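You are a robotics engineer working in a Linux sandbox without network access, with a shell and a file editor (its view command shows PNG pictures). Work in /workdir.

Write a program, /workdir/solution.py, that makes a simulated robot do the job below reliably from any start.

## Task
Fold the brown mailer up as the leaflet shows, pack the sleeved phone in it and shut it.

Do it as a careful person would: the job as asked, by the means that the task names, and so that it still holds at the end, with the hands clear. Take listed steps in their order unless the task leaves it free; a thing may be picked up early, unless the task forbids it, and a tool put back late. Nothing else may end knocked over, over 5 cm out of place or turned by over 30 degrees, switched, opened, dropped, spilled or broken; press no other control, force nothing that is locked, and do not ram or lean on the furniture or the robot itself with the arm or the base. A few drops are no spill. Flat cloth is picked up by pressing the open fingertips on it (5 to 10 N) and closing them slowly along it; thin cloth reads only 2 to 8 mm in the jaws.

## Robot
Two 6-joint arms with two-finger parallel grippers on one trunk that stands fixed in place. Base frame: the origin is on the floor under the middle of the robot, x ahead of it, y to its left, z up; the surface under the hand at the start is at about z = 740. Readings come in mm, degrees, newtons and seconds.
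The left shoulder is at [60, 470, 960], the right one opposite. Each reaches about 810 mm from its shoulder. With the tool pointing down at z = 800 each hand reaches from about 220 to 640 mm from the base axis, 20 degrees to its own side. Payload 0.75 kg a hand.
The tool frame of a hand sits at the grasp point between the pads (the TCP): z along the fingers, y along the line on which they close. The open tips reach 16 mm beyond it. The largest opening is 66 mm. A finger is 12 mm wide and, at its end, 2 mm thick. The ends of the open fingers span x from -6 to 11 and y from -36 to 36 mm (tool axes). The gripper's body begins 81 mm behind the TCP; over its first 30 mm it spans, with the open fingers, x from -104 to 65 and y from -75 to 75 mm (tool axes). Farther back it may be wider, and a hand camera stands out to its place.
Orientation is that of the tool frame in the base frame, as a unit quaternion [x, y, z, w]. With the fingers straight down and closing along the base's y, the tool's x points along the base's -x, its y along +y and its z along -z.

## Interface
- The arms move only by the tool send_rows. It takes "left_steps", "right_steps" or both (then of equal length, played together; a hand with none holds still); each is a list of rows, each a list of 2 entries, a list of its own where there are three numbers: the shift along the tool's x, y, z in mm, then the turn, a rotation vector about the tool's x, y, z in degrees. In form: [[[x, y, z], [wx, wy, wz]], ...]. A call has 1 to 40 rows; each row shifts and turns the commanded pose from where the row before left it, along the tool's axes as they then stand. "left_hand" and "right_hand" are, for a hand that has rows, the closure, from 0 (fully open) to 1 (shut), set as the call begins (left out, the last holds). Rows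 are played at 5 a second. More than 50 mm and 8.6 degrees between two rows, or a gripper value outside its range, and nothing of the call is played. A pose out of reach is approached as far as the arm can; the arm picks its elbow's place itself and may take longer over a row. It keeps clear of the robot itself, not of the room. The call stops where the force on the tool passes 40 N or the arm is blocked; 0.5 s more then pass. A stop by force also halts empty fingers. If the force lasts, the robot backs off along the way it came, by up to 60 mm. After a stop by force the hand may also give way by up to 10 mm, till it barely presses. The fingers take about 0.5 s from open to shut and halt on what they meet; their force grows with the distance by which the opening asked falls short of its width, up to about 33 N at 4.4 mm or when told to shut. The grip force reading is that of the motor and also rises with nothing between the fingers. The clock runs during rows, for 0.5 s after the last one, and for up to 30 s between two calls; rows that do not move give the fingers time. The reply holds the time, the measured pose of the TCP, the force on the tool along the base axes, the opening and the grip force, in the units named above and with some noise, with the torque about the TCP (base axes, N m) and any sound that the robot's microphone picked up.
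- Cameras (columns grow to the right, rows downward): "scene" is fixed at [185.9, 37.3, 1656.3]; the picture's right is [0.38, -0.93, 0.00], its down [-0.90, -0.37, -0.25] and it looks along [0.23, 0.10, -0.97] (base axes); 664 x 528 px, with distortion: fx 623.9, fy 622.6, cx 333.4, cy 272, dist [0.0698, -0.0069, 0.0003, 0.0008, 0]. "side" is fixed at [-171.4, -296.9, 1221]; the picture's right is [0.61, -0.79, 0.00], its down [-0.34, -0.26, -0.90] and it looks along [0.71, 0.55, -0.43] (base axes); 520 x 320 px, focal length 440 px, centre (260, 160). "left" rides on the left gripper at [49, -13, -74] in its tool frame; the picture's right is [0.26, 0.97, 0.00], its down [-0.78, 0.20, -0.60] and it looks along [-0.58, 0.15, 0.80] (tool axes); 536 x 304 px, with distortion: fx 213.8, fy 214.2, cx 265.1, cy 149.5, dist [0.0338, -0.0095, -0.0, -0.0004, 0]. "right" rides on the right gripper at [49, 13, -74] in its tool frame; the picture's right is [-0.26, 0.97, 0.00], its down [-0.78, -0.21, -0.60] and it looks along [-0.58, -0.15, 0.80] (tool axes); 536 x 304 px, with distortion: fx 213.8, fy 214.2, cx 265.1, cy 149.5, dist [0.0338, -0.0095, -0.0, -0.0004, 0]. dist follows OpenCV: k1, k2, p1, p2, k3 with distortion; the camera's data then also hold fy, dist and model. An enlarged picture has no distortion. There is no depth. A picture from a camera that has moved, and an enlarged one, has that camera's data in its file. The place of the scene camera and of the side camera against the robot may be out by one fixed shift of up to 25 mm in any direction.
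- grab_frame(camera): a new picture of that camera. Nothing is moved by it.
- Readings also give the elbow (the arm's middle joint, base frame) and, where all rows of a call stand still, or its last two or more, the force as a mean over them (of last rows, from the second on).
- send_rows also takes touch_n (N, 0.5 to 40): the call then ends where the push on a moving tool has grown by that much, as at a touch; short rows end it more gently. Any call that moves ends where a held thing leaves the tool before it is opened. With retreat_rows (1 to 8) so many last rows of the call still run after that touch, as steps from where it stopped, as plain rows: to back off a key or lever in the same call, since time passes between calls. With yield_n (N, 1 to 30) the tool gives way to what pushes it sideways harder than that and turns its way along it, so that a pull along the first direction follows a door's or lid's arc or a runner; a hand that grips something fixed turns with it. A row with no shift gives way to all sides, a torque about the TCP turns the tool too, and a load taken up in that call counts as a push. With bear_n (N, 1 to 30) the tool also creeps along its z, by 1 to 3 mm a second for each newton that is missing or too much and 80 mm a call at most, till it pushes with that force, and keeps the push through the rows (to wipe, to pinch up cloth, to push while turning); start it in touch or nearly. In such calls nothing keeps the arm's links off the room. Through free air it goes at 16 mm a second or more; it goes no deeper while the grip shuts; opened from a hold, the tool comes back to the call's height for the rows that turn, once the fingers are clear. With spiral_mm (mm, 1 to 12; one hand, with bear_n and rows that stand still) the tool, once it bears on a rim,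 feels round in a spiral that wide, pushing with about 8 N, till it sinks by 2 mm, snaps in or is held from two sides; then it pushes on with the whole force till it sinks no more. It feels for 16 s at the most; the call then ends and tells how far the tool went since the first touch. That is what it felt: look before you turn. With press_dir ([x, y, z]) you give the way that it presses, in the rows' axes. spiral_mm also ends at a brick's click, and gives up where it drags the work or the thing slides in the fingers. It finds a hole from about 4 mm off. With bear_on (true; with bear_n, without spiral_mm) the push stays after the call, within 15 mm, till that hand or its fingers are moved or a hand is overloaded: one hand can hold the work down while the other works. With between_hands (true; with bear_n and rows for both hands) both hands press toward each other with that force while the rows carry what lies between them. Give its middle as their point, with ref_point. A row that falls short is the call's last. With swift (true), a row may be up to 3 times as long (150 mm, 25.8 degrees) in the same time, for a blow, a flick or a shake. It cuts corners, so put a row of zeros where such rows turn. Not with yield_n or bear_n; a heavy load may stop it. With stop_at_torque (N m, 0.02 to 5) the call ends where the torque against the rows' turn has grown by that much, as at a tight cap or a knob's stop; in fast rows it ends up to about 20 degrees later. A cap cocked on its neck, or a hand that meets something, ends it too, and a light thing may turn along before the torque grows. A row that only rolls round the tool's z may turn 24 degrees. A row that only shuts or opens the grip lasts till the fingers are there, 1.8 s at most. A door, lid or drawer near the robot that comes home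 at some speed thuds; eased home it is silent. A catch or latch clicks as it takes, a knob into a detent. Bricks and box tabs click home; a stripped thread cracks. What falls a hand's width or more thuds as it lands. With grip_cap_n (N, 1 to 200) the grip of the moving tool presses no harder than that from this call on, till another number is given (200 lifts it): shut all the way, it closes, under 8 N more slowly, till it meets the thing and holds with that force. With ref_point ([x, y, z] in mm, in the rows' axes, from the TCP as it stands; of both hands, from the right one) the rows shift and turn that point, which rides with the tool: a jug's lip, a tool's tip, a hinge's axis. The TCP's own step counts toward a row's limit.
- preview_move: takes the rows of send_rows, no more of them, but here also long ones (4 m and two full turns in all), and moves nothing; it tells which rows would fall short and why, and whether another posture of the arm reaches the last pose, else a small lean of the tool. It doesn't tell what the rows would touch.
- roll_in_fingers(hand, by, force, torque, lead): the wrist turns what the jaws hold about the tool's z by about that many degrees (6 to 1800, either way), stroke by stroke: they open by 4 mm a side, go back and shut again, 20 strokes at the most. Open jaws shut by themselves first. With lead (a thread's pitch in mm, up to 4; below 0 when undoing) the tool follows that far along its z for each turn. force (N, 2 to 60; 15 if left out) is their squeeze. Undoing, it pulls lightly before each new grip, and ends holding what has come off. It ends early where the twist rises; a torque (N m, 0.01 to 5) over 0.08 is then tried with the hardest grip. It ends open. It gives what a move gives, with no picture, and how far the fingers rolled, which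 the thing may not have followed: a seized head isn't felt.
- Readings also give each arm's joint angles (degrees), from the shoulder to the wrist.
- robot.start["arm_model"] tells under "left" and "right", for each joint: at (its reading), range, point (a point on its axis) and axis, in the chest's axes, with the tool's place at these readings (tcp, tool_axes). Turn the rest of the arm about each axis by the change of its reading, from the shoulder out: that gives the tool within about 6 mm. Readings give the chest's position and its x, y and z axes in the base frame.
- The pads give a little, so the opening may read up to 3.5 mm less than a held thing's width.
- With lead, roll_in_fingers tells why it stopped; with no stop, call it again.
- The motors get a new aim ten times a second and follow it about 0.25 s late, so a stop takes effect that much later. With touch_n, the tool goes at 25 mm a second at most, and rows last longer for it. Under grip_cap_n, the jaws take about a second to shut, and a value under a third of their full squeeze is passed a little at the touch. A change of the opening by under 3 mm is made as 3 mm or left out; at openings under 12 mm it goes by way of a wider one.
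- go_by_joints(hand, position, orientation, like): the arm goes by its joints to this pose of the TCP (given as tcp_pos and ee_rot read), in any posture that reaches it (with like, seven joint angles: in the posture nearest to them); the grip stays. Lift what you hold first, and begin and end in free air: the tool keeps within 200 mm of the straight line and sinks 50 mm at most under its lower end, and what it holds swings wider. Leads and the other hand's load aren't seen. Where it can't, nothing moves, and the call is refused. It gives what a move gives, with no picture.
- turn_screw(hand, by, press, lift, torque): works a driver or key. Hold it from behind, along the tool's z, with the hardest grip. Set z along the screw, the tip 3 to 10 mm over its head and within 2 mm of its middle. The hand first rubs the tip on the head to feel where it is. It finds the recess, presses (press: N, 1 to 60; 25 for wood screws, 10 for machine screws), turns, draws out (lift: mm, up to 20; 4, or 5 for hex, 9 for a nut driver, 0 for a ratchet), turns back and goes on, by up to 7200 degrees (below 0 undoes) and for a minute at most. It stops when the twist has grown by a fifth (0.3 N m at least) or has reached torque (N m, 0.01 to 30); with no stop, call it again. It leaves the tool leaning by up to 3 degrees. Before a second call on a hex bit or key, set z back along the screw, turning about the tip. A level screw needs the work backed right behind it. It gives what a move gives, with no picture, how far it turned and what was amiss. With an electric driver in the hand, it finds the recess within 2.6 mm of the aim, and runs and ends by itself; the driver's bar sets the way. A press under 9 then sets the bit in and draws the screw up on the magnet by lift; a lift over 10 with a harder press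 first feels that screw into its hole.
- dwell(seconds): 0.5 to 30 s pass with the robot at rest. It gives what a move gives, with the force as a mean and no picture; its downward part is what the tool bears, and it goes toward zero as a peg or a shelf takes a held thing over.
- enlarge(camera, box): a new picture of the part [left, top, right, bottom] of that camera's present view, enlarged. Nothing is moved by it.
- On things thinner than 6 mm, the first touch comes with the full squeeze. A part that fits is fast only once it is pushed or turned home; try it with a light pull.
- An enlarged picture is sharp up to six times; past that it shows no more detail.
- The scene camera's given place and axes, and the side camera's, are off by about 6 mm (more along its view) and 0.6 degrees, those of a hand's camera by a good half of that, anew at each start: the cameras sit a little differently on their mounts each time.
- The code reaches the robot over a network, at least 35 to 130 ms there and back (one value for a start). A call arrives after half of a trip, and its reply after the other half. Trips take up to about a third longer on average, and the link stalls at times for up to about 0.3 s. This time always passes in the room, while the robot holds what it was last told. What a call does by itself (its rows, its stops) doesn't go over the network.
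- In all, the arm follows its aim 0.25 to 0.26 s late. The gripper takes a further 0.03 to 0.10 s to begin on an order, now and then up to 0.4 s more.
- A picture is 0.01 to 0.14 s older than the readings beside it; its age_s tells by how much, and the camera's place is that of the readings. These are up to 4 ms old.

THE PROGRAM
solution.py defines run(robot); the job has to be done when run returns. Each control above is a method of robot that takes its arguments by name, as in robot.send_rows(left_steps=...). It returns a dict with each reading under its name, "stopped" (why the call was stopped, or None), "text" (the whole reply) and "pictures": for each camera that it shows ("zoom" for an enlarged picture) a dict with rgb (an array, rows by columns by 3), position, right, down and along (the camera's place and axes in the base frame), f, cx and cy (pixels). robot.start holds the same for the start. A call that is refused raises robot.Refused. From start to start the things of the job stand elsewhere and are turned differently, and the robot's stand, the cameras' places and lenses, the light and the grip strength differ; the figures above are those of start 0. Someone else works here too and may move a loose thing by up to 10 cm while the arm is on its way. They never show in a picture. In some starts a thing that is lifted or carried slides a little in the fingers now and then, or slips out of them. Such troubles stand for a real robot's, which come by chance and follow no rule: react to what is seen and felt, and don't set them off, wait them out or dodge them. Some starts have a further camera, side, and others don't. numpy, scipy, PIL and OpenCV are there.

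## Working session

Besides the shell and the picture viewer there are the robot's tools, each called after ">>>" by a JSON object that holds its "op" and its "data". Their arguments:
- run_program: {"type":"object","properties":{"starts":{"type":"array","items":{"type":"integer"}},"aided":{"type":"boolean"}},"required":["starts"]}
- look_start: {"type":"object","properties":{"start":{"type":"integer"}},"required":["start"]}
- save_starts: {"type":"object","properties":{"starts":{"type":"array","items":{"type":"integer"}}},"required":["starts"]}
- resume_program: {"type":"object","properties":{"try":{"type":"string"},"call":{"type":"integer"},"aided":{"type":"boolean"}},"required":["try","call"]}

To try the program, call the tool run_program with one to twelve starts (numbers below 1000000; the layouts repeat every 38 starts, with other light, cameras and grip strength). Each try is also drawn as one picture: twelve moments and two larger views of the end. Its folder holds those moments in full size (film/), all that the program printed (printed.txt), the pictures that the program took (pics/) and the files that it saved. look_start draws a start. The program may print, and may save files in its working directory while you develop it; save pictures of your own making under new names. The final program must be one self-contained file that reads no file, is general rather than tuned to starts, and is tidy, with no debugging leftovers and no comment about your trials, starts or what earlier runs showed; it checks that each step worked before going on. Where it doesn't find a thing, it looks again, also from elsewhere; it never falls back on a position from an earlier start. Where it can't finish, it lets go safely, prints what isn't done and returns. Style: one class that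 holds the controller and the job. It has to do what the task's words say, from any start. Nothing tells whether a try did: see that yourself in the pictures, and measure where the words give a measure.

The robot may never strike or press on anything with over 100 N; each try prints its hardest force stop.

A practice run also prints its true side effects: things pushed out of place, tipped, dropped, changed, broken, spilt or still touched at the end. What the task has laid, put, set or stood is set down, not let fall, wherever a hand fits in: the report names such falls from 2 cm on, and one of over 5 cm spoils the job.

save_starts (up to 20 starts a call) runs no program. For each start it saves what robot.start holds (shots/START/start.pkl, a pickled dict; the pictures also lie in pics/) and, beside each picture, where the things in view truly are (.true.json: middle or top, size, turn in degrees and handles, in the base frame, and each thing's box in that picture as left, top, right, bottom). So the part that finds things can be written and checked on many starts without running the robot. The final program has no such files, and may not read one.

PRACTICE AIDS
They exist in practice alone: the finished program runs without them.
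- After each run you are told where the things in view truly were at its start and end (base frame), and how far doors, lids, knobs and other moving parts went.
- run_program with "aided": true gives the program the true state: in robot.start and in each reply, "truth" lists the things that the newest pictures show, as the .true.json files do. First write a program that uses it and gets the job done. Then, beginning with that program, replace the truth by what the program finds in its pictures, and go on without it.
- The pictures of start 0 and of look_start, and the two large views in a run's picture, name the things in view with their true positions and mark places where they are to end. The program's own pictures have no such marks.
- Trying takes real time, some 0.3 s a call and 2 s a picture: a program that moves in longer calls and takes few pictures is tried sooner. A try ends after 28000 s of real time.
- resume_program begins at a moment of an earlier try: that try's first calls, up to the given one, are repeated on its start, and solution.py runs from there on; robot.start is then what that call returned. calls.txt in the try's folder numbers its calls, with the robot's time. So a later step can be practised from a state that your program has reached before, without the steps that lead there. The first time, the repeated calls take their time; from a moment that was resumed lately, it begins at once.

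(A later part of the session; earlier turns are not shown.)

View /workdir/v.png

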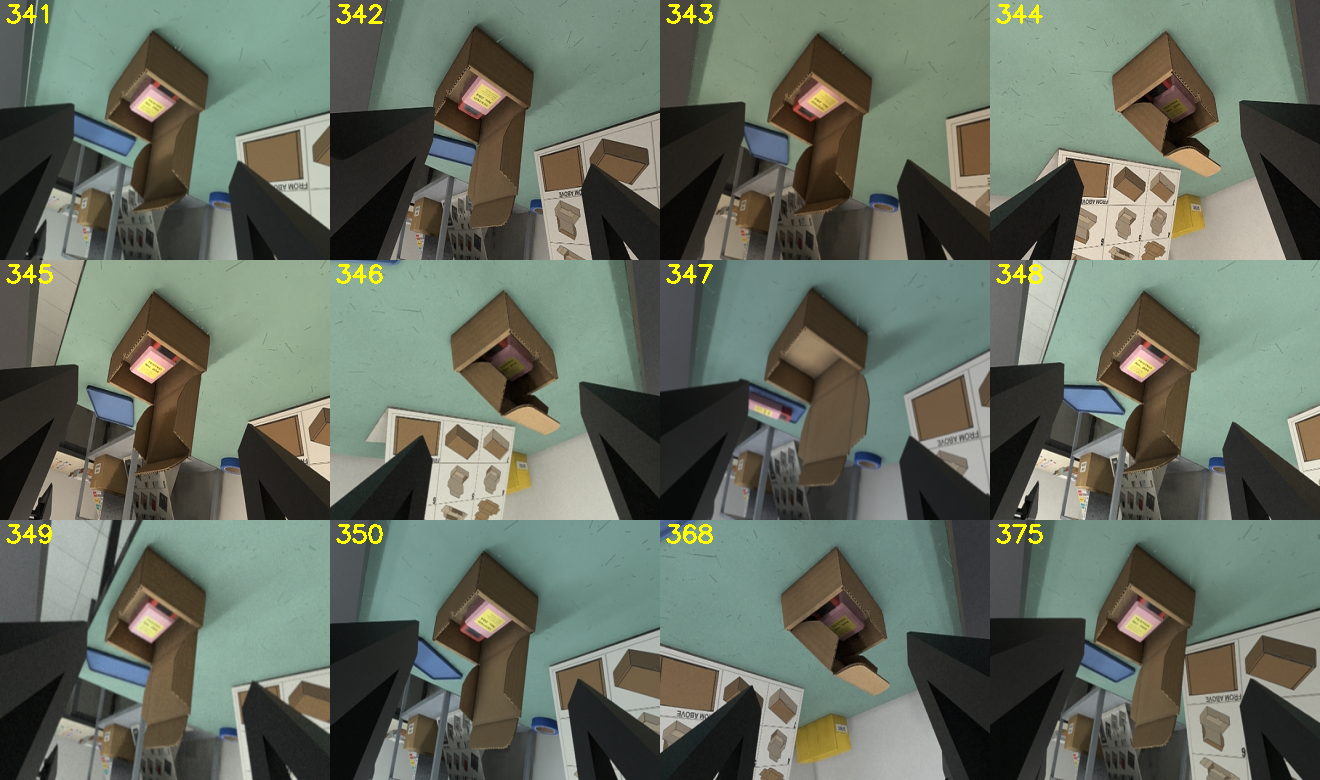

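View /workdir/runs/150_start344/film.png

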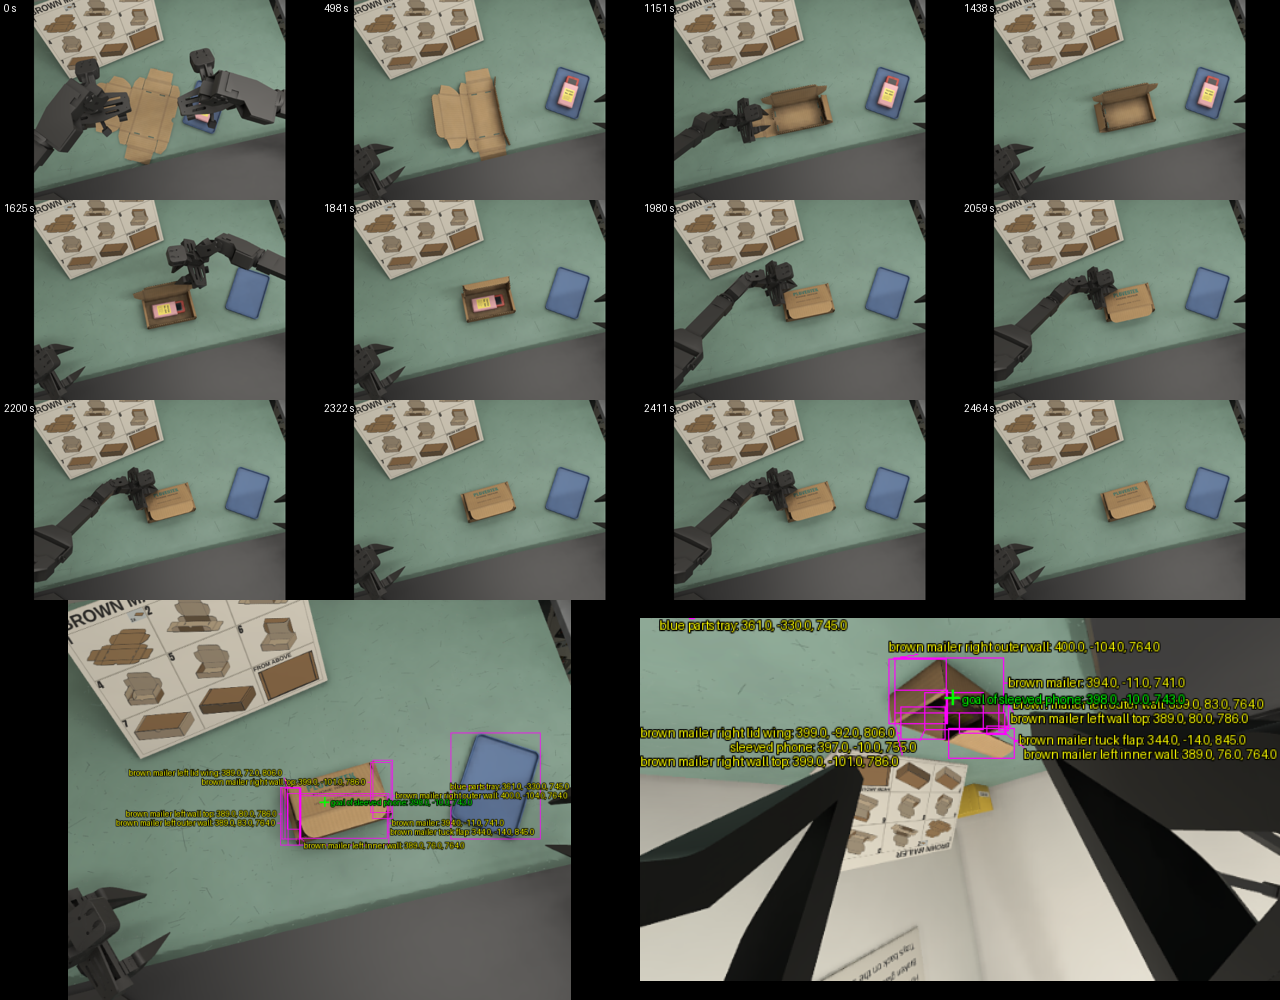

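```bash
cd /workdir/runs; python3 - <<'E'
import cv2,glob,numpy as np
ims=[]
for d in sorted(glob.glob('150_start*')):
    f=sorted(glob.glob(d+'/film/*.png'))[-1]
    im=cv2.resize(cv2.imread(f),(400,318),interpolation=cv2.INTER_AREA); cv2.putText(im,d[-3:],(5,22),0,.8,(0,255,255),2); ims.append(im)
cv2.imwrite('/workdir/v.png',np.vstack([np.hstack(ims[i:i+4]) for i in (0,4,8)]))
E
tail -75 150_start344/calls.txt | awk '{printf "%s %s %s; ",$1,$2,substr($4,1,4)}'; echo; ls 150_start344/pics | grep png | sort -n | tail -24 | tr '\n' ' '; cat ../src/d_look.py | sed -n 95,206p
```

```text
1162 2335.9 send; 1163 2337.3 send; 1164 2338.7 send; 1165 2340.1 send; 1166 2340.2 grab; 1167 2340.5 enla; 1168 2345.0 send; 1169 2346.4 send; 1170 2348.0 send; 1171 2349.8 send; 1172 2351.2 send; 1173 2352.6 send; 1174 2354.0 send; 1175 2355.4 send; 1176 2356.8 send; 1177 2358.2 send; 1178 2359.4 send; 1179 2361.0 send; 1180 2362.6 send; 1181 2364.2 send; 1182 2365.6 send; 1183 2366.8 send; 1184 2368.0 send; 1185 2370.2 send; 1186 2373.0 send; 1187 2373.8 go_b; 1188 2384.4 dwel; 1189 2385.6 send; 1190 2387.2 send; 1191 2389.0 send; 1192 2392.0 send; 1193 2392.8 go_b; 1194 2392.9 grab; 1195 2393.3 enla; 1196 2393.5 enla; 1197 2399.4 send; 1198 2401.4 send; 1199 2401.5 grab; 1200 2403.6 send; 1201 2405.2 send; 1202 2406.6 send; 1203 2408.0 send; 1204 2409.4 send; 1205 2410.8 send; 1206 2410.9 grab; 1207 2411.2 enla; 1208 2416.1 send; 1209 2417.5 send; 1210 2419.1 send; 1211 2420.7 send; 1212 2422.1 send; 1213 2423.5 send; 1214 2424.9 send; 1215 2426.3 send; 1216 2427.7 send; 1217 2429.1 send; 1218 2430.3 send; 1219 2431.9 send; 1220 2433.5 send; 1221 2435.1 send; 1222 2436.5 send; 1223 2437.7 send; 1224 2438.9 send; 1225 2441.1 send; 1226 2443.9 send; 1227 2444.7 go_b; 1228 2455.3 dwel;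 1229 2456.5 send; 1230 2458.1 send; 1231 2459.9 send; 1232 2462.9 send; 1233 2463.7 go_b; 1234 2463.8 grab; 1235 2464.2 enla; 1236 2464.4 enla; 
1124_scene.png 1131_scene.png 1132_zoom.png 1159_scene.png 1160_zoom.png 1161_zoom.png 1164_scene.png 1170_scene.png 1171_zoom.png 1198_scene.png 1199_zoom.png 1200_zoom.png 1203_scene.png 1210_scene.png 1211_zoom.png 1238_scene.png 1239_zoom.png 1240_zoom.png 1243_scene.png 1250_scene.png 1251_zoom.png 1278_scene.png 1279_zoom.png 1280_zoom.png         blanks. The last of those then tells where the scene camera is."""
        def unpack(x):
            arms = dict(zip(HANDS, x[:24].reshape(2, 12)))
            moves = zip(self.surveys, x[24:].reshape(-1, 3))
            return ({hand: arm[:6] for hand, arm in arms.items()},
                    {hand: CAMERA_MOUNT[hand] @ pose(arm[6:9], rot(*arm[9:])) for hand, arm in arms.items()},
                    [box @ pose((a, b, 0), rot(z=c)) for (box, _), (a, b, c) in moves])

        def misses(x):
            zeros, mounts, boxes = unpack(x)
            rows = [.4 * x / sigma]
            for (box, (_, shots)), hand in itertools.product(zip(boxes, self.surveys), HANDS):
                for q, frame in shots[hand]:
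                    seen, expected = box @ frame, tool_pose(hand, q + zeros[hand]) @ mounts[hand]
                    rows += [apply(seen - expected, (0, 0, 110)), 2 * rotvec(seen[:3, :3] @ expected[:3, :3].T)]
            return np.concatenate(rows)

        sigma = np.array(([.5, .7, .7, 2, 2, 2] + [2.5] * 3 + [.3] * 3) * 2 + [30, 30, 5] * len(self.surveys))
        result = least_squares(misses, np.zeros(len(sigma)), loss='soft_l1', f_scale=1.5, x_scale=sigma)
        self.note('adjust', result.fun[len(sigma):].std(), result.x)
        zeros, self.mount, (*_, box) = unpack(result.x)
        for hand in HANDS:
            self.goal[hand] = self.goal[hand] + zeros[hand] - self.zero[hand]
        self.zero = zeros
        scene.frame = camera_frame(self.robot.start['pictures']['scene'])
        seen, _ = search(scene, mailer_solids({}), ('card',), box, 90, range(-4, 5), 3)
        seen, *_ = fit([scene], seen, self.angle, {'box': (20, 5), 'camera': (.1, .01)}, (6, 3, 2))
        scene.frame = box @ inv(seen) @ scene.frame
        slack = {'box': (.01, .01), 'camera': (15, .6)}
        self.box, _, (self.scene_frame,), _ = fit([scene], box, self.angle, slack, (3, 2, 2))

    def find_limits(self):
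        """Learn where the table begins, and where the leaflet stands on it."""
        view, xs = self.view('scene'), np.arange(420, 760, 2)
        nearby = table_map(view, range(160, 320, 4), range(-260, 460, 4))
        self.edge = 160 + 4 * np.argmax(is_kind(nearby, 'table').sum(1) > 25)
        paper = np.uint8(is_kind(table_map(view, xs, ACROSS), 'paper'))
        for x, y, _ in apply(self.box, EDGE_POINT):         # the blurred edge of the card has the hue of paper
            cv2.circle(paper, (round((y - ACROSS[0]) / 2), round((x - xs[0]) / 2)), 4, 0, -1)
        paper = cv2.morphologyEx(paper, cv2.MORPH_OPEN, square(3))
        count, labels, stats, _ = cv2.connectedComponentsWithStats(cv2.dilate(paper, square(9)))
        taken = np.zeros_like(paper)
        taken[-1] = 1
        for label in range(1, count):
            if stats[label, cv2.CC_STAT_AREA] > 2400:
                cv2.fillConvexPoly(taken, cv2.convexHull(cv2.findNonZero(paper & (labels == label))), 1)
        self.far = xs[cv2.dilate(taken, np.ones((1, 13), np.uint8)).argmax(0)]

    def find_thing(self, name, solid, kinds, height):
        """Find a thing on the table: from above, else with the right hand's camera from
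        several places. Given a height, the hand then measures its place from there."""
        for y in (None, -330, -200, -60, 100):
            view = self.view('scene') if y is None else self.view_down((380, y), 240)
            found, quality = search(view, [solid], kinds, on_table(380, -150, 0), 360, range(0, 180, 6), 6)
            if quality > .3 and height:
                view = self.view_down(found[:2, 3], height)
                found, quality = search(view, [solid], kinds, found, 80, range(-90, 90, 4), 4)
            self.note(name, found[:2, 3], yaw_of(found), quality)
            if quality > .3:
                return search(view, [solid], kinds, found, 6, range(-4, 5), 1)[0]
        raise Trouble(f'the {name} was not found')

    def find_tray(self):
        self.tray = self.find_thing('tray', TRAY, ('tray',) + PHONE_KINDS, 230)

    def find_phone(self, height=None):
        self.phone = self.find_thing('phone', PHONE, PHONE_KINDS, height)

    def look(self, *creases):
        """Find the mailer's place and the angles of its creases anew; the named ones may have turned far.
        It is sought where it was, then farther and farther off, and at last with the hands' cameras."""
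        free = [hand for hand in HANDS if self.gate[hand] is None]
        shapes = [self.angle] + [{**self.angle, name: angle} for name in creases[:1] for angle in (45, 88)]
        searches = [('scene', 0, 0), ('scene', 132, 40)] + [(camera, 320, 180) for camera in ['scene'] + free]
        for camera, reach, turn in searches:
            box, first = self.box, self.view(camera)
            if reach:
                finds = [search(first, mailer_solids(shape), ('card',), box, reach, range(-turn, turn + 1, 4), 4)
                         for shape in shapes]
                box, _ = max(finds, key=lambda find: find[1])
            views = [first] + [self.close_view(hand, apply(box, (0, 40, 50)), 230) for hand in free]
            box, angles = bend_to_match(views, box, self.angle, creases)
            flat = {name for name, frame in panel_frames(box, angles).items() if frame[2, 2] > .998}
            slack = {name: 10 if name in creases else .5 if name in flat else 3
                     for name in PANELS if name not in self.fixed}
            slack.update(box=(8, 4), camera=(1, .25))
            box, angles, _, share = fit(views, box, angles, slack, (8, 5, 3, 2, 2))
            self.share = share
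            if share > (.75 if reach else .85):
                self.box, self.angle = box, angles
                return
        raise Trouble('the mailer was not found')

    def look_at_side(self, hand):
        """The top of a side wall is too narrow for its angle to be seen well, so that is told from the wall's."""
        outer, top, inner = SIDE_FLAP[hand]
        self.look(outer, top, inner)
        if self.angle[outer] < 80:
            change = np.interp(self.angle[outer], (10, 40), (0, 54)) - self.angle[top]
            self.angle[top] += change
            self.angle[inner] -= change
            self.look(outer, inner)

    def check_still(self):
        """Make sure that nothing has been moved since the last look from above."""
        before, now = self.overview, self.view('scene')
        things = is_kind(before.kinds, 'card', 'tray', *PHONE_KINDS)
        bare = is_kind(now.kinds, 'table', 'tray') & (now.kinds != before.kinds) & (now.rgb[..., 1] > .6 * now.bright)
        count = cv2.erode(np.uint8(things & bare), square(4)).sum()
        self.still = count
        if count > 80:
            raise Trouble('something was moved meanwhile')
```

View /workdir/v.png

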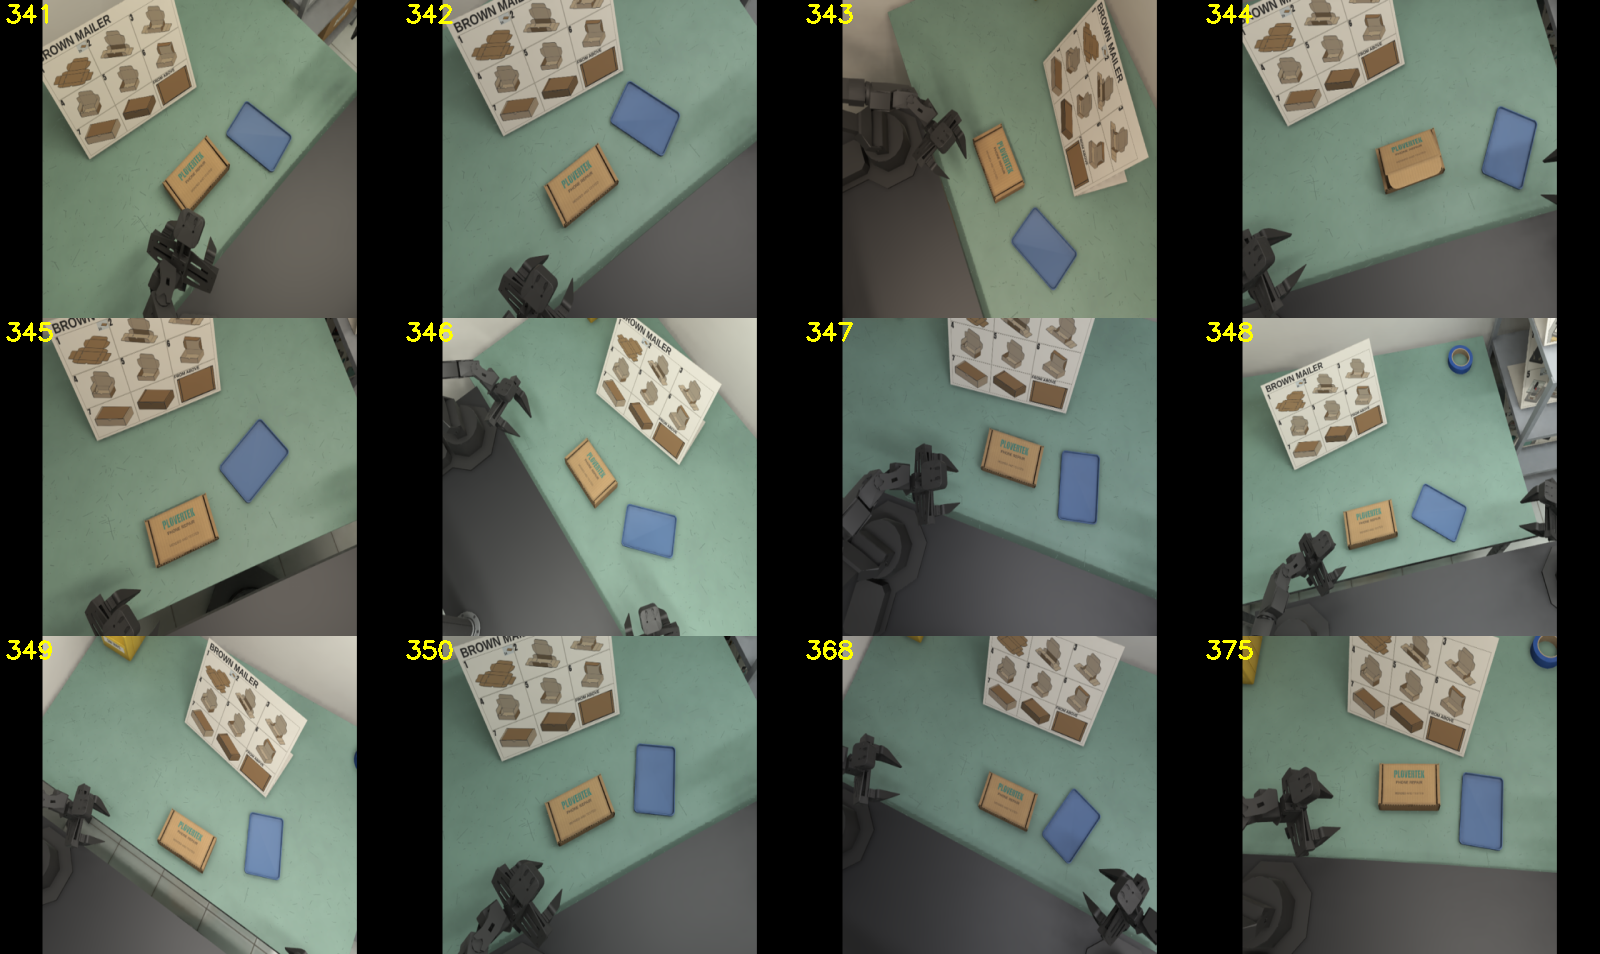

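```bash
cd /workdir; cmp solution.py dev/final_150.py && echo same; wc -l solution.py; python3 -m py_compile solution.py && echo compiled; ls; tail -80 /tmp/rp344.txt
```

```text
same
1923 solution.py
compiled
__pycache__
dev
leaf.png
m0.png
m1.png
m2.png
montage.py
ortho.png
pics
runs
shots
solution.py
src
src_137
src_140
src_150
src_ctx12
src_ctx14
src_ctx15
src_ctx16a
src_ctx16b
src_ctx17
src_ctx18
src_ctx19
start0
v.png
v2.png
view
1 172 lift the front wall 0.99 [348.  17.] -2.3 front 14 back -0
2 197 lift the tuck flap 1.00 [349.  10.] -2.4 front 14 back 0 tuck 10
```

```bash
cd /workdir; grep -n -i -E "open\(|pickle|imwrite|truth|\.save|start [0-9]|trial|earlier run|debug" solution.py; ls -d */150* 2>/dev/null | head -20
```

```text
510:                while (trial := cost(x + move)) < least:
511:                    x, least = x + move, trial
runs/150_start341
runs/150_start342
runs/150_start343
runs/150_start344
runs/150_start345
runs/150_start346
runs/150_start347
runs/150_start348
runs/150_start349
runs/150_start350
runs/150_start368
runs/150_start375
```

```bash
cd /workdir/runs/150_start344; ls; ls film; ls pics | wc -l; cat printed.txt | tail -40; tail -120 calls.txt | cut -c1-200; ps aux | grep rp.py | head
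```

```text
calls.txt
film
film.png
l1.pkl
l2.pkl
l3.pkl
l4.pkl
l5.pkl
pics
printed.txt
solution.py
00_0s.png
01_498s.png
02_1151s.png
03_1438s.png
04_1625s.png
05_1841s.png
06_1980s.png
07_2059s.png
08_2200s.png
09_2322s.png
10_2411s.png
11_2464s.png
452
latch the right side wall: stopped in row 2 (right hand): the force on the tool passed its limit at 40 N (the readings are from after the stop); the commanded pose is now the measured one
shut the lid: once more
shut the lid: once more
shut the lid: once more
shut the lid: once more
shut the lid: once more
shut the lid: once more
shut the lid: once more
Gave up: could not shut the lid. Not done: shut the lid, put the tray back, see that the lid stays shut.
1117 2253.2 s enlarge
1118 2259.2 s send_rows
1119 2261.2 s send_rows
1120 2261.3 s grab_frame
1121 2263.4 s send_rows
1122 2265.0 s send_rows
1123 2266.4 s send_rows
1124 2267.8 s send_rows
1125 2269.2 s send_rows
1126 2269.4 s grab_frame
1127 2269.8 s enlarge
1128 2274.3 s send_rows
1129 2275.7 s send_rows
1130 2277.3 s send_rows
1131 2278.9 s send_rows
1132 2280.3 s send_rows
1133 2281.7 s send_rows
1134 2283.2 s send_rows
1135 2284.6 s send_rows
1136 2286.0 s send_rows
1137 2287.4 s send_rows
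1138 2288.6 s send_rows
1139 2290.3 s send_rows
1140 2291.9 s send_rows
1141 2293.5 s send_rows
1142 2294.9 s send_rows
1143 2296.1 s send_rows
1144 2297.3 s send_rows
1145 2299.5 s send_rows
1146 2302.3 s send_rows
1147 2303.1 s go_by_joints
1148 2313.7 s dwell
1149 2314.9 s send_rows
1150 2316.5 s send_rows
1151 2318.3 s send_rows
1152 2321.4 s send_rows
1153 2322.2 s go_by_joints
1154 2322.3 s grab_frame
1155 2322.7 s enlarge
1156 2322.9 s enlarge
1157 2328.5 s send_rows
1158 2330.6 s send_rows
1159 2330.7 s grab_frame
1160 2332.8 s send_rows
1161 2334.3 s send_rows
1162 2335.9 s send_rows
1163 2337.3 s send_rows
1164 2338.7 s send_rows
1165 2340.1 s send_rows
1166 2340.2 s grab_frame
1167 2340.5 s enlarge
1168 2345.0 s send_rows
1169 2346.4 s send_rows
1170 2348.0 s send_rows
1171 2349.8 s send_rows
1172 2351.2 s send_rows
1173 2352.6 s send_rows
1174 2354.0 s send_rows
1175 2355.4 s send_rows
1176 2356.8 s send_rows
1177 2358.2 s send_rows
1178 2359.4 s send_rows
1179 2361.0 s send_rows
1180 2362.6 s send_rows
1181 2364.2 s send_rows
1182 2365.6 s send_rows
1183 2366.8 s send_rows
1184 2368.0 s send_rows
1185 2370.2 s send_rows
1186 2373.0 s send_rows
1187 2373.8 s go_by_joints
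1188 2384.4 s dwell
1189 2385.6 s send_rows
1190 2387.2 s send_rows
1191 2389.0 s send_rows
1192 2392.0 s send_rows
1193 2392.8 s go_by_joints
1194 2392.9 s grab_frame
1195 2393.3 s enlarge
1196 2393.5 s enlarge
1197 2399.4 s send_rows
1198 2401.4 s send_rows
1199 2401.5 s grab_frame
1200 2403.6 s send_rows
1201 2405.2 s send_rows
1202 2406.6 s send_rows
1203 2408.0 s send_rows
1204 2409.4 s send_rows
1205 2410.8 s send_rows
1206 2410.9 s grab_frame
1207 2411.2 s enlarge
1208 2416.1 s send_rows
1209 2417.5 s send_rows
1210 2419.1 s send_rows
1211 2420.7 s send_rows
1212 2422.1 s send_rows
1213 2423.5 s send_rows
1214 2424.9 s send_rows
1215 2426.3 s send_rows
1216 2427.7 s send_rows
1217 2429.1 s send_rows
1218 2430.3 s send_rows
1219 2431.9 s send_rows
1220 2433.5 s send_rows
1221 2435.1 s send_rows
1222 2436.5 s send_rows
1223 2437.7 s send_rows
1224 2438.9 s send_rows
1225 2441.1 s send_rows
1226 2443.9 s send_rows
1227 2444.7 s go_by_joints
1228 2455.3 s dwell
1229 2456.5 s send_rows
1230 2458.1 s send_rows
1231 2459.9 s send_rows
1232 2462.9 s send_rows
1233 2463.7 s go_by_joints
1234 2463.8 s grab_frame
1235 2464.2 s enlarge
1236 2464.4 s enlarge
agent    23085  0.0  0.0   4320  2676 ?        S    02:49   0:00 grep rp.py
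```

```bash
cd /workdir; grep -n "def \|^class " solution.py
```

```text
28:def sin(angle):
32:def cos(angle):
36:def atan2(y, x):
40:def wrap(angle):
44:def rot(x=0., y=0., z=0.):
53:def rotvec(matrix):
57:def pose(position=(0, 0, 0), turn=np.eye(3)):
63:def apply(frame, points):
67:def above(frame, height):
71:def on_table(x, y, yaw):
75:def yaw_of(frame):
79:def near(frame, other, mm, degrees):
83:def steps(first, last, size):
88:def between(start, end, mm=8, degrees=3):
121:class Trouble(Exception):
125:class GiveUp(Exception):
129:def links(hand, q):
140:def tool_pose(hand, q):
144:def joints_for(hand, target):
161:def leeway(q):
166:def overdrive(hand, q, heading, force, point):
179:def aim(azimuth, dip, roll=0.):
184:def upright(hand, position, heading, lean):
191:def leaning(x, y, heading):
196:def place(position, axes, point=TIP):
201:def facing(position, target, roll):
207:def fingertip(finger, opening):
212:def touching(frame, spot, axes, finger=0, opening=0):
221:def line(start, end, mm, degrees):
246:def die_cut():
248:    def both_ends(half):
251:    def both_sides(half):
280:def panel_frames(box, angles):
291:def span(lengths, angles):
297:def blank_map():
305:def outline_samples():
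324:def frame_stack(box, angles):
328:def carried(frames, points):
333:def mailer_solids(angles):
339:def block(half_x, half_y, bottom, top):
356:def is_kind(kinds, *names):
360:def square(size):
364:def camera_frame(picture):
369:def make_view(picture, frame):
393:def project(view, points, frame=None):
405:def sample(image, pixels, smooth=True):
409:def table_map(view, xs, ys):
415:def worth(kinds):
420:def search(view, solids, kinds, guess, reach, turns, cell):
422:    def shadows(turn):
445:def sight(view, box):
456:def hit(number, frame, eye, rays, face):
465:def first_hit(frames, eye, rays):
470:def judge(view, middle):
482:    def cost(frames):
496:def bend_to_match(views, box, angles, creases):
498:    def state(x):
501:    def cost(x):
505:    def polish(x):
524:def contour(view, frame, frames):
544:def edge_offsets(view, pixels, across, inner, reach):
563:def fit(views, box, angles, slack, reaches):
567:    def state(x):
573:    def misses(x):
602:class MailerJob:
605:    def __init__(self, robot):
631:    def opening(self, hand):
634:    def read_pose(self, hand):
637:    def joints(self, hand):
641:    def where(self, hand):
645:    def wanted(self, hand):
649:    def holding(self, hand):
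654:    def adopt(self, hand):
659:    def solve(self, hand, target):
665:    def room(self, hand, poses):
678:    def commands(self, hand, path, forces=None):
690:    def take_rows(self, todo):
705:    def send(self, commands, loaded=False, **options):
726:    def play(self, hand, path, forces=None, grip=None, **options):
732:    def follow(self, hand, poses, forces=None, **options):
737:    def glide(self, hand, target, mm=25, degrees=7, **options):
741:    def shift(self, hand, vector, mm=25, **options):
744:    def back_off(self, hand, distance, mm, **options):
748:    def stay(self, hand, rows=4, force=None, **options):
755:    def bear(self, hand, force, rows=4, **options):
760:    def press(self, hand, target, force):
769:    def bend(self, hand, poses, forces, calls, **options):
779:    def creep(self, hand, target, mm, degrees, force, calls, **options):
784:    def swing(self, hand, target, **options):
791:    def jump(self, hand, target):
802:    def wait(self, seconds):
805:    def rest_pose(self, hand):
809:    def set_gate(self, hand, out, up, target=None):
813:    def enter(self, hand, target, opening, out=120, up=80):
821:    def leave(self, hand, up=0):
833:    def withdraw(self):
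852:    def take(self, name, reply, key):
863:    def view(self, name):
869:    def close_view(self, hand, point, half_width):
879:    def view_down(self, spot, height):
889:    def find_blank(self):
901:    def survey(self, fewest):
921:    def photograph(self, hand, distance):
940:    def adjust(self, scene):
943:        def unpack(x):
950:        def misses(x):
972:    def find_limits(self):
989:    def find_thing(self, name, solid, kinds, height):
1002:    def find_tray(self):
1005:    def find_phone(self, height=None):
1008:    def look(self, *creases):
1032:    def look_at_side(self, hand):
1042:    def check_still(self):
1053:    def at(self, position, axes, point=TIP):
1057:    def along(self, vector):
1061:    def frame(self, name, **angles):
1065:    def latched(self, hand):
1068:    def hold(self, hand, position, axes, opening=OPEN, force=14):
1077:    def hold_side(self, hand):
1082:    def keep_clear(self, poses, angles):
1085:        def limits(box):
1090:        def aside(lane):
1093:        def cost(lane):
1101:    def route(self, goal):
1108:    def best_lean(self, hand, spot, route):
1115:    def finger_track(self, hand, spot, route, lean=None, picks=None):
1122:    def slide_blank(self, goal):
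1125:        def usable(hand):
1129:        def drag(holds):
1151:    def tow(self, route):
1160:    def drag(self, tracks, force=7, opening=12):
1162:        def height(hand):
1185:    def grip_track(self, hand, spot, azimuth, route):
1187:        def tool(thing, heading, lean):
1194:    def carry(self, hand, track, squeeze=15, opening=30):
1205:    def carry_tray(self, goal, avoid):
1207:        def merit(grip):
1217:    def pry(self, hand, crease, inward, rolls, width, lifted=0):
1222:        def tilt(angle):
1225:        def heights():
1228:        def gripping():
1231:        def roomy(roll):
1273:    def raise_flap(self, hand, crease, inward, axes, edge, first, last, force, opening=30, overlap=7, further=None):
1276:        def at(angle):
1306:    def push_round(self, hand, name, spot, axes, last, force, finger=0, opening=0):
1309:        def frame(angle):
1312:        def at(angle):
1332:    def fold_front_ear(self, hand):
1334:        def axes(angle):
1341:    def fold_back_ear(self, hand):
1343:        def axes(angle):
1349:    def lid_edge(self, back):
1353:    def raise_back(self, hand, force):
1355:        def further():
1368:    def raise_side(self, hand):
1370:        def edge(total):
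1373:        def axes(lean):
1376:        def further():
1391:    def roll_over(self, hand, wall_first):
1395:        def touch(shape):
1400:        def push(shape):
1403:        def at(shape, lean=22, opening=None):
1408:        def tip_over(last, count, force, calls):
1438:    def astride(self, hand, lean=0, z=15):
1443:    def pinch_wall(self, hand):
1461:    def seat_tabs(self, hand):
1481:    def pack(self, hand):
1483:        def at(x, y, z):
1512:    def clamp_lid(self, hand):
1522:    def unclamp(self, hand):
1528:    def fold_wing(self, hand):
1530:        def axes(angle):
1536:    def bend_tuck(self, hand, last):
1538:        def at(angle):
1557:    def lower_lid(self, hand):
1560:        def at(lid):
1564:        def push(lid):
1567:        def lead(start, end, calls):
1586:    def hold_hinge(self, hand):
1594:    def tuck_in(self, hand):
1597:        def at(name, y, z, lid, tuck=0):
1601:        def lead(*stages):
1630:    def attempt(self, what, done, step, look, tries=8):
1646:    def fold(self, what, creases, least, step, dragged=()):
1651:    def station(self, x, y, mm=14, degrees=5):
1654:        def step():
1673:    def park_tray(self):
1675:        def goal():
1680:        def step():
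1692:    def lay_blank(self, mm, degrees):
1698:    def prepare(self):
1711:    def raise_walls(self):
1713:        def lift_front():
1718:        def lift_tuck():
1721:        def raise_front():
1727:        def lift_back():
1733:        def raise_back():
1750:    def fold_ears(self):
1752:        def step():
1764:    def fold_side(self, hand):
1766:        def look():
1769:        def total():
1772:        def rolled():
1775:        def lift():
1779:        def stand():
1788:        def latch():
1804:        def press_home():
1820:    def fold_sides(self):
1824:    def pack_phone(self):
1826:        def inside():
1829:        def step():
1834:        def look():
1841:    def is_shut(self):
1844:    def shut_lid(self):
1846:        def wing():
1852:        def bend():
1856:        def lower():
1861:        def shut():
1880:    def return_tray(self):
1882:        def make_room():
1887:        def home():
1897:    def inspect(self):
1902:    def run(self):
1922:def run(robot):
```

```bash
cd /workdir; sed -n 1505,1672p solution.py; sed -n 1838,1923p solution.py
```

```text
        self.stay(hand, 3, (0, 0, -3), loaded=True)
        self.stay(hand, 4, NO_FORCE, grip=OPEN, grip_cap_n=FULL_SQUEEZE)
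        self.glide(hand, at(0, 0, 36), 5)
        self.glide(hand, at(0, -22, 66), 8)
        self.gate[hand] = at(s * 200, -30, 100)
        self.leave(hand)

    def clamp_lid(self, hand):
        """Hold the upright lid by its top and bear down on it, so that the mailer cannot turn."""
        s, lid = END[hand], self.frame('lid')
        target = lid @ place((-s * 8, 200, MID), rot(-90) @ leaning(s * 35, 0, 90 + s * 90))
        self.contact[hand] = TIP
        self.enter(hand, target @ pose((0, 0, -60)), 40, out=60, up=30)
        self.glide(hand, target, 10)
        self.stay(hand, 5, grip=0)
        self.bear(hand, (0, 0, -14))

    def unclamp(self, hand):
        self.stay(hand, 3, NO_FORCE)
        self.stay(hand, 4, grip=40)
        self.back_off(hand, 60, 15)
        self.leave(hand)

    def fold_wing(self, hand):
        """Push a wing of the upright lid in from the side."""
        def axes(angle):
            return leaning(s * 52, np.interp(angle, (0, 90, 160), (12, 0, -12)), -90)

        s = END[hand]
        self.push_round(hand, f'{hand} wing', (s * 109, 168, 0), axes, 158, 4)

    def bend_tuck(self, hand, last):
        """Pinch the end of the tuck flap and turn it about its crease while the lid stands upright."""
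        def at(angle):
            return self.frame('tuck', tuck=angle) @ place((s * 57, 224, MID), aim(-90 - s * 68, 0, -s * 90))

        s, first = END[hand], self.angle['tuck']
        self.contact[hand] = TIP
        self.enter(hand, at(first) @ pose((0, 0, -50)), 44, out=60, up=30)
        self.glide(hand, at(first), 10)
        self.stay(hand, 5, grip=0)
        if self.opening(hand) < .8:
            raise Trouble('the fingers missed the tuck flap')
        self.force[hand] = np.array([0, 0, -4.])
        self.follow(hand, [at(a) for a in steps(first, last, 4)])
        self.wait(12)
        self.follow(hand, [at(a) for a in steps(last, .6 * last, 5)])
        self.stay(hand, 4, NO_FORCE, grip=16)
        self.back_off(hand, 50, 12)
        self.set_gate(hand, 60, 40)
        self.leave(hand)

    def lower_lid(self, hand):
        """Bring the lid well down, with its corner between the fingertips. The other
        hand, which holds the mailer, makes way before the lid's wing reaches it."""
        def at(lid):
            axes = self.along(leaning(s * 16, np.interp(lid, (30, 64), (0, -6)), heading))
            return place(apply(self.frame('tuck', lid=lid), (0, TUCK_CREASE + 11, 2)), axes, self.contact[hand])

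        def push(lid):
            return self.along((0, -np.interp(lid, (10, 35), (2.5, 0)), -np.interp(lid, (10, 45), (5, 3))))

        def lead(start, end, calls):
            angles = steps(start, end, 3)
            self.bend(hand, [at(a) for a in angles], [push(a) for a in angles], calls)

        s, first, opening = END[hand], self.angle['lid'], 18
        heading = 90 + s * 90
        self.contact[hand] = fingertip(-np.sign(aim(heading, 90)[1, 1]), opening)
        self.enter(hand, above(at(first), 30), opening, out=60, up=20)
        self.glide(hand, above(at(first), -1), 4)
        self.stay(hand, 4, (0, 0, -5))
        lead(first, 40, 3)
        self.leave(OTHER[hand], 10)
        lead(40, 64, 2)
        self.wait(10)
        self.force[hand] = NO_FORCE
        self.follow(hand, [at(a) for a in steps(64, 32, 4)])
        self.shift(hand, (0, 0, 25))
        self.leave(hand)

    def hold_hinge(self, hand):
        """Bear on the lowered lid next to its hinge."""
        s, lid = END[hand], self.angle['lid']
        spot = (s * 34, LID_CREASE + np.interp(lid, (40, 53), (8, 4.5)), 0)
        position = apply(inv(self.box) @ self.frame('lid', lid=max(48, lid)), spot)
        self.hold(hand, position, leaning(s * 47, 0, 90 + s * 90), 0, 5)
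        self.stay(hand, 4, self.along((0, -4, -16)))

    def tuck_in(self, hand):
        """Straddle the corner of the lid: one finger pushes the tuck flap in, the other the lid down.
        The other hand, which bears on the hinge, goes once the lid is shut."""
        def at(name, y, z, lid, tuck=0):
            axes = self.along(leaning(s * 10, -np.interp(lid, (64, 76, 90), (14, 23, 25)), heading))
            return place(apply(self.frame(name, lid=lid, tuck=tuck), (0, y, z)), axes, self.contact[hand])

        def lead(*stages):
            """Tool poses and forces that take the lid and the tuck flap through pairs of angles."""
            shapes = [start + (end - start) * t for start, end in zip(np.array(stages), np.array(stages[1:]))
                      for t in steps(0, 1, 1 / (abs(end - start) / (3, 5)).max())]
            return ([at('tuck', TUCK_CREASE + 25, -.5, a, b) for a, b in shapes],
                    [max(0, b - tuck) * .13 * self.frame('tuck', lid=a, tuck=b)[:3, 2] - (0, 0, 2 * (a > 60))
                     for a, b in shapes])

        s, lid, tuck, opening = END[hand], self.angle['lid'], self.angle['tuck'], 40
        if lid > LID_CAUGHT:
            raise Trouble('the lid is too low for its flap to swing in')
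        heading = 90 + s * 90
        front = -np.sign(aim(heading, 90)[1, 1])
        self.contact[hand] = fingertip(front, opening)
        poses, forces = lead((lid, tuck - 25), (lid, tuck), (max(lid, 54), tuck + 8))
        self.enter(hand, above(poses[0], 25), opening, out=60, up=30)
        self.glide(hand, poses[0], 8)
        self.bend(hand, poses, forces, 2)
        self.bend(hand, *lead((max(lid, 54), tuck + 8), (max(lid, 59), 90), (63, 107), (72, 105), (76, 100)), 6)
        self.contact[hand] = fingertip(-front, opening)
        poses = [at('lid', y, 0, 76) for y in (171, 175, 179, 183)] + [at('lid', 183, 0, a) for a in steps(76, 92, 2)]
        self.bend(hand, poses, [(0, 0, -3)] * len(poses), 3)
        self.bear(hand, (0, 0, -10))
        self.leave(OTHER[hand], up=20)
        self.wait(10)
        self.leave(hand, up=40)

    # ------------------------------------------------------------ the job

    def attempt(self, what, done, step, look, tries=8):
        """Repeat a step, and look at its result, till it has worked."""
        for number in range(tries):
            if done():
                return
            if number:
                print(f'{what}: once more')
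            try:
                step()
            except (Trouble, self.robot.Refused) as trouble:
                print(f'{what}: {trouble}')
                self.withdraw()
            look()
        if not done():
            raise GiveUp(f'could not {what}')

    def fold(self, what, creases, least, step, dragged=()):
        """Bend some creases till their angles add up to enough; others may be dragged along."""
        self.attempt(what, lambda: sum(self.angle[name] for name in creases) >= least, step,
                     lambda: self.look(*creases, *dragged))

    def station(self, x, y, mm=14, degrees=5):
        """Bring the mailer to a place where its lid points away from the robot:
        by its front wall with one hand or the other, if the lid leaves room for that, else with both hands."""
        def step():
            route, wall = self.route(goal), inv(self.box) @ self.frame('front')
            rightward = wrap(yaw_of(self.box) + 90) > 30 or y < self.box[1, 3] - 20
            for hand in HANDS[::-1] if rightward else HANDS:
                track, room = self.grip_track(hand, apply(wall, (END[hand] * 30, -78, MID)), 0, route)
                if room > 0 and self.lid_edge(self.angle['back'])[0] < 27 and hand not in failed:
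                    failed.add(hand)
                    self.carry(hand, track)
                    failed.clear()
                    break
            else:
                failed.clear()
                self.tow(route)
            self.box = goal

        failed = set()
        goal, = self.keep_clear([on_table(x, y, -90)], self.angle)
        self.attempt('move the mailer', lambda: near(self.box, goal, mm, degrees), step, self.look)

        self.find_phone()
        self.attempt('pack the phone', inside, step, look)

    def is_shut(self):
        return self.angle['lid'] >= 86 and self.angle['tuck'] >= 78

    def shut_lid(self):
        """Bend the wings and the tuck flap of the lid, and shut it with all three inside."""
        def wing():
            self.station(365, 0, 25, 8)
            self.clamp_lid(OTHER[hand])
            self.fold_wing(hand)
            self.unclamp(OTHER[hand])

        def bend():
            self.station(370, -8, 14, 6)
            self.bend_tuck('right', next(angles))

        def lower():
            self.station(370, -8, 18, 7)
            self.hold('left', (-89, -27, RIM), aim(0, 45), 30)
            self.lower_lid('right')

        def shut():
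            self.station(366, -8, 30, 12)
            if self.angle['lid'] <= LID_CAUGHT:
                self.hold_hinge('left')
                self.look('lid')
                self.tuck_in('right')
            else:
                self.hold('right', (20, -30, RIM), aim(180, 60), 40, 10)
                self.wait(10)
                self.leave('right', 10)

        angles = itertools.count(94, 4)
        for hand in HANDS:
            self.fold(f'bend the {hand} wing', [f'{hand} wing'], 78, wing)
        self.look('tuck', 'lid')
        self.fold('bend the tuck flap', ['tuck'], 41, bend, ['lid'])
        self.fold('lower the lid', ['lid'], 28, lower)
        self.attempt('shut the lid', self.is_shut, shut, lambda: self.look('lid', 'tuck'))

    def return_tray(self):
        """Slide the mailer out of the tray's place, and the tray back."""
        def make_room():
            goal = on_table(self.box[0, 3], clear + 15, yaw_of(self.box))
            self.drag({'left': self.finger_track('left', (0, 0, 47), between(self.box, goal))}, 10)
            self.box = goal

        def home():
            half_turns = round((yaw_of(self.tray) - yaw_of(self.tray_place)) / 180)
            return self.tray_place @ pose(turn=rot(z=180 * half_turns))

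        clear = apply(self.tray_place, TRAY)[:, 1].max() + 140
        self.attempt('slide the mailer aside', lambda: self.box[1, 3] > clear, make_room, self.look)
        self.find_tray()
        self.attempt('slide the tray back', lambda: near(self.tray, home(), 14, 14),
                     lambda: self.carry_tray(home(), self.box[None, :3, 3]), self.find_tray)

    def inspect(self):
        self.look('lid', 'tuck')
        if not self.is_shut():
            raise Trouble('the lid has come open')

    def run(self):
        """Do the whole job; if it cannot be finished, let go and tell what is left."""
        stages = {'make room for the work': self.prepare,
                  'raise the front and back walls': self.raise_walls,
                  'fold the ears in': self.fold_ears,
                  'latch the side walls': self.fold_sides,
                  'pack the phone': self.pack_phone,
                  'shut the lid': self.shut_lid,
                  'put the tray back': self.return_tray,
                  'see that the lid stays shut': self.inspect}
        try:
            for what, stage in list(stages.items()):
                stage()
                del stages[what]
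            print('The phone is packed and the mailer is shut.')
        except Exception as trouble:
            print(f'Gave up: {trouble}. Not done: {", ".join(stages)}.')
            self.withdraw()


def run(robot):
    MailerJob(robot).run()
```

```bash
cd /workdir; sed -n 1005,1062p solution.py; sed -n 494,523p solution.py; ls runs/150_start344/pics | tail -150 | tr '\n' ' '; nproc
```

```text
    def find_phone(self, height=None):
        self.phone = self.find_thing('phone', PHONE, PHONE_KINDS, height)

    def look(self, *creases):
        """Find the mailer's place and the angles of its creases anew; the named ones may have turned far.
        It is sought where it was, then farther and farther off, and at last with the hands' cameras."""
        free = [hand for hand in HANDS if self.gate[hand] is None]
        shapes = [self.angle] + [{**self.angle, name: angle} for name in creases[:1] for angle in (45, 88)]
        searches = [('scene', 0, 0), ('scene', 132, 40)] + [(camera, 320, 180) for camera in ['scene'] + free]
        for camera, reach, turn in searches:
            box, first = self.box, self.view(camera)
            if reach:
                finds = [search(first, mailer_solids(shape), ('card',), box, reach, range(-turn, turn + 1, 4), 4)
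                         for shape in shapes]
                box, _ = max(finds, key=lambda find: find[1])
            views = [first] + [self.close_view(hand, apply(box, (0, 40, 50)), 230) for hand in free]
            box, angles = bend_to_match(views, box, self.angle, creases)
            flat = {name for name, frame in panel_frames(box, angles).items() if frame[2, 2] > .998}
            slack = {name: 10 if name in creases else .5 if name in flat else 3
                     for name in PANELS if name not in self.fixed}
            slack.update(box=(8, 4), camera=(1, .25))
            box, angles, _, share = fit(views, box, angles, slack, (8, 5, 3, 2, 2))
            if share > (.75 if reach else .85):
                self.box, self.angle = box, angles
                return
        raise Trouble('the mailer was not found')

    def look_at_side(self, hand):
        """The top of a side wall is too narrow for its angle to be seen well, so that is told from the wall's."""
        outer, top, inner = SIDE_FLAP[hand]
        self.look(outer, top, inner)
        if self.angle[outer] < 80:
            change = np.interp(self.angle[outer], (10, 40), (0, 54)) - self.angle[top]
            self.angle[top] += change
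            self.angle[inner] -= change
            self.look(outer, inner)

    def check_still(self):
        """Make sure that nothing has been moved since the last look from above."""
        before, now = self.overview, self.view('scene')
        things = is_kind(before.kinds, 'card', 'tray', *PHONE_KINDS)
        bare = is_kind(now.kinds, 'table', 'tray') & (now.kinds != before.kinds) & (now.rgb[..., 1] > .6 * now.bright)
        count = cv2.erode(np.uint8(things & bare), square(4)).sum()
        if count > 80:
            raise Trouble('something was moved meanwhile')

    # ------------------------------------------------------------ holding and sliding things

    def at(self, position, axes, point=TIP):
        """Tool pose from a position and axes in the mailer's frame."""
        return self.box @ place(position, axes, point)

    def along(self, vector):
        """A vector or axes of the mailer's frame in base axes."""
        return self.box[:3, :3] @ np.asarray(vector, float)

    def frame(self, name, **angles):
        """The frame of a panel, with some creases at other angles than they now have."""


def bend_to_match(views, box, angles, creases):
    """The pose of the mailer, and the angles of some creases, that explain the views best."""
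    def state(x):
        return box @ pose((x[0], x[1], 0), rot(z=x[2] / 2)), {**angles, **dict(zip(creases, x[3:]))}

    def cost(x):
        frames = frame_stack(*state(x))
        return sum(one(frames) for one in judges) + .05 * abs(x - old).sum()

    def polish(x):
        least, moves = cost(x), np.eye(len(x))
        moves = np.vstack([moves, moves[3:-1] - moves[4:]])
        for size in (12, 6, 6, 3, 3):
            for move in np.vstack([moves, -moves]) * size:
                while (trial := cost(x + move)) < least:
                    x, least = x + move, trial
        return x

    judges = [judge(view, apply(box, BLANK_MIDDLE + (0, 0, 40))) for view in views]
    old = np.array([0, 0, 0] + [angles[name] for name in creases], float)
    lowest = [-45 if name.endswith('ear') else 0 for name in creases]
    grids = [np.linspace(low, 90, (19, 10, 6)[len(creases) - 1]) for low in lowest]
    best = polish(min([old] + [np.r_[0, 0, 0, shape] for shape in itertools.product(*grids)], key=cost))
    for index, low in enumerate(lowest, 3):
        best = min([best] + [np.r_[best[:index], angle, best[index + 1:]] for angle in range(low, 100, 9)], key=cost)
    return state(polish(best))


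584_scene.json 584_scene.png 585_zoom.json 585_zoom.png 586_zoom.json 586_zoom.png 589_scene.json 589_scene.png 623_scene.json 623_scene.png 624_zoom.json 624_zoom.png 625_zoom.json 625_zoom.png 628_scene.json 628_scene.png 638_scene.json 638_scene.png 639_zoom.json 639_zoom.png 640_zoom.json 640_zoom.png 644_scene.json 644_scene.png 653_scene.json 653_scene.png 654_zoom.json 654_zoom.png 655_zoom.json 655_zoom.png 658_scene.json 658_scene.png 678_scene.json 678_scene.png 679_zoom.json 679_zoom.png 680_zoom.json 680_zoom.png 681_scene.json 681_scene.png 682_zoom.json 682_zoom.png 683_zoom.json 683_zoom.png 686_scene.json 686_scene.png 721_scene.json 721_scene.png 722_zoom.json 722_zoom.png 723_zoom.json 723_zoom.png 724_scene.json 724_scene.png 725_zoom.json 725_zoom.png 726_zoom.json 726_zoom.png 729_scene.json 729_scene.png 772_scene.json 772_scene.png 773_zoom.json 773_zoom.png 774_zoom.json 774_zoom.png 777_scene.json 777_scene.png 787_scene.json 787_scene.png 788_zoom.json 788_zoom.png 789_zoom.json 789_zoom.png 790_scene.json 790_scene.png 793_scene.json 793_scene.png 802_scene.json 802_scene.png 803_zoom.json 803_zoom.png 804_zoom.json 804_zoom.png 805_scene.json 805_scene.png 808_right.json 808_right.png 813_scene.json 813_scene.png 833_scene.json 833_scene.png 834_zoom.json 834_zoom.png 835_zoom.json 835_zoom.png 836_scene.json 836_scene.png 839_scene.json 839_scene.png 866_scene.json 866_scene.png 867_zoom.json 867_zoom.png 868_zoom.json 868_zoom.png 871_scene.json 871_scene.png 898_scene.json 898_scene.png 899_zoom.json 899_zoom.png 900_zoom.json 900_zoom.png 901_scene.json 901_scene.png 902_zoom.json 902_zoom.png 903_zoom.json 903_zoom.png 906_scene.json 906_scene.png 915_scene.json 915_scene.png 916_zoom.json 916_zoom.png 917_zoom.json 917_zoom.png 920_scene.json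 920_scene.png 931_scene.json 931_scene.png 932_zoom.json 932_zoom.png 933_zoom.json 933_zoom.png 936_scene.json 936_scene.png 961_scene.json 961_scene.png 962_zoom.json 962_zoom.png 963_zoom.json 963_zoom.png 966_scene.json 966_scene.png 972_scene.json 972_scene.png 973_zoom.json 973_zoom.png 2
```

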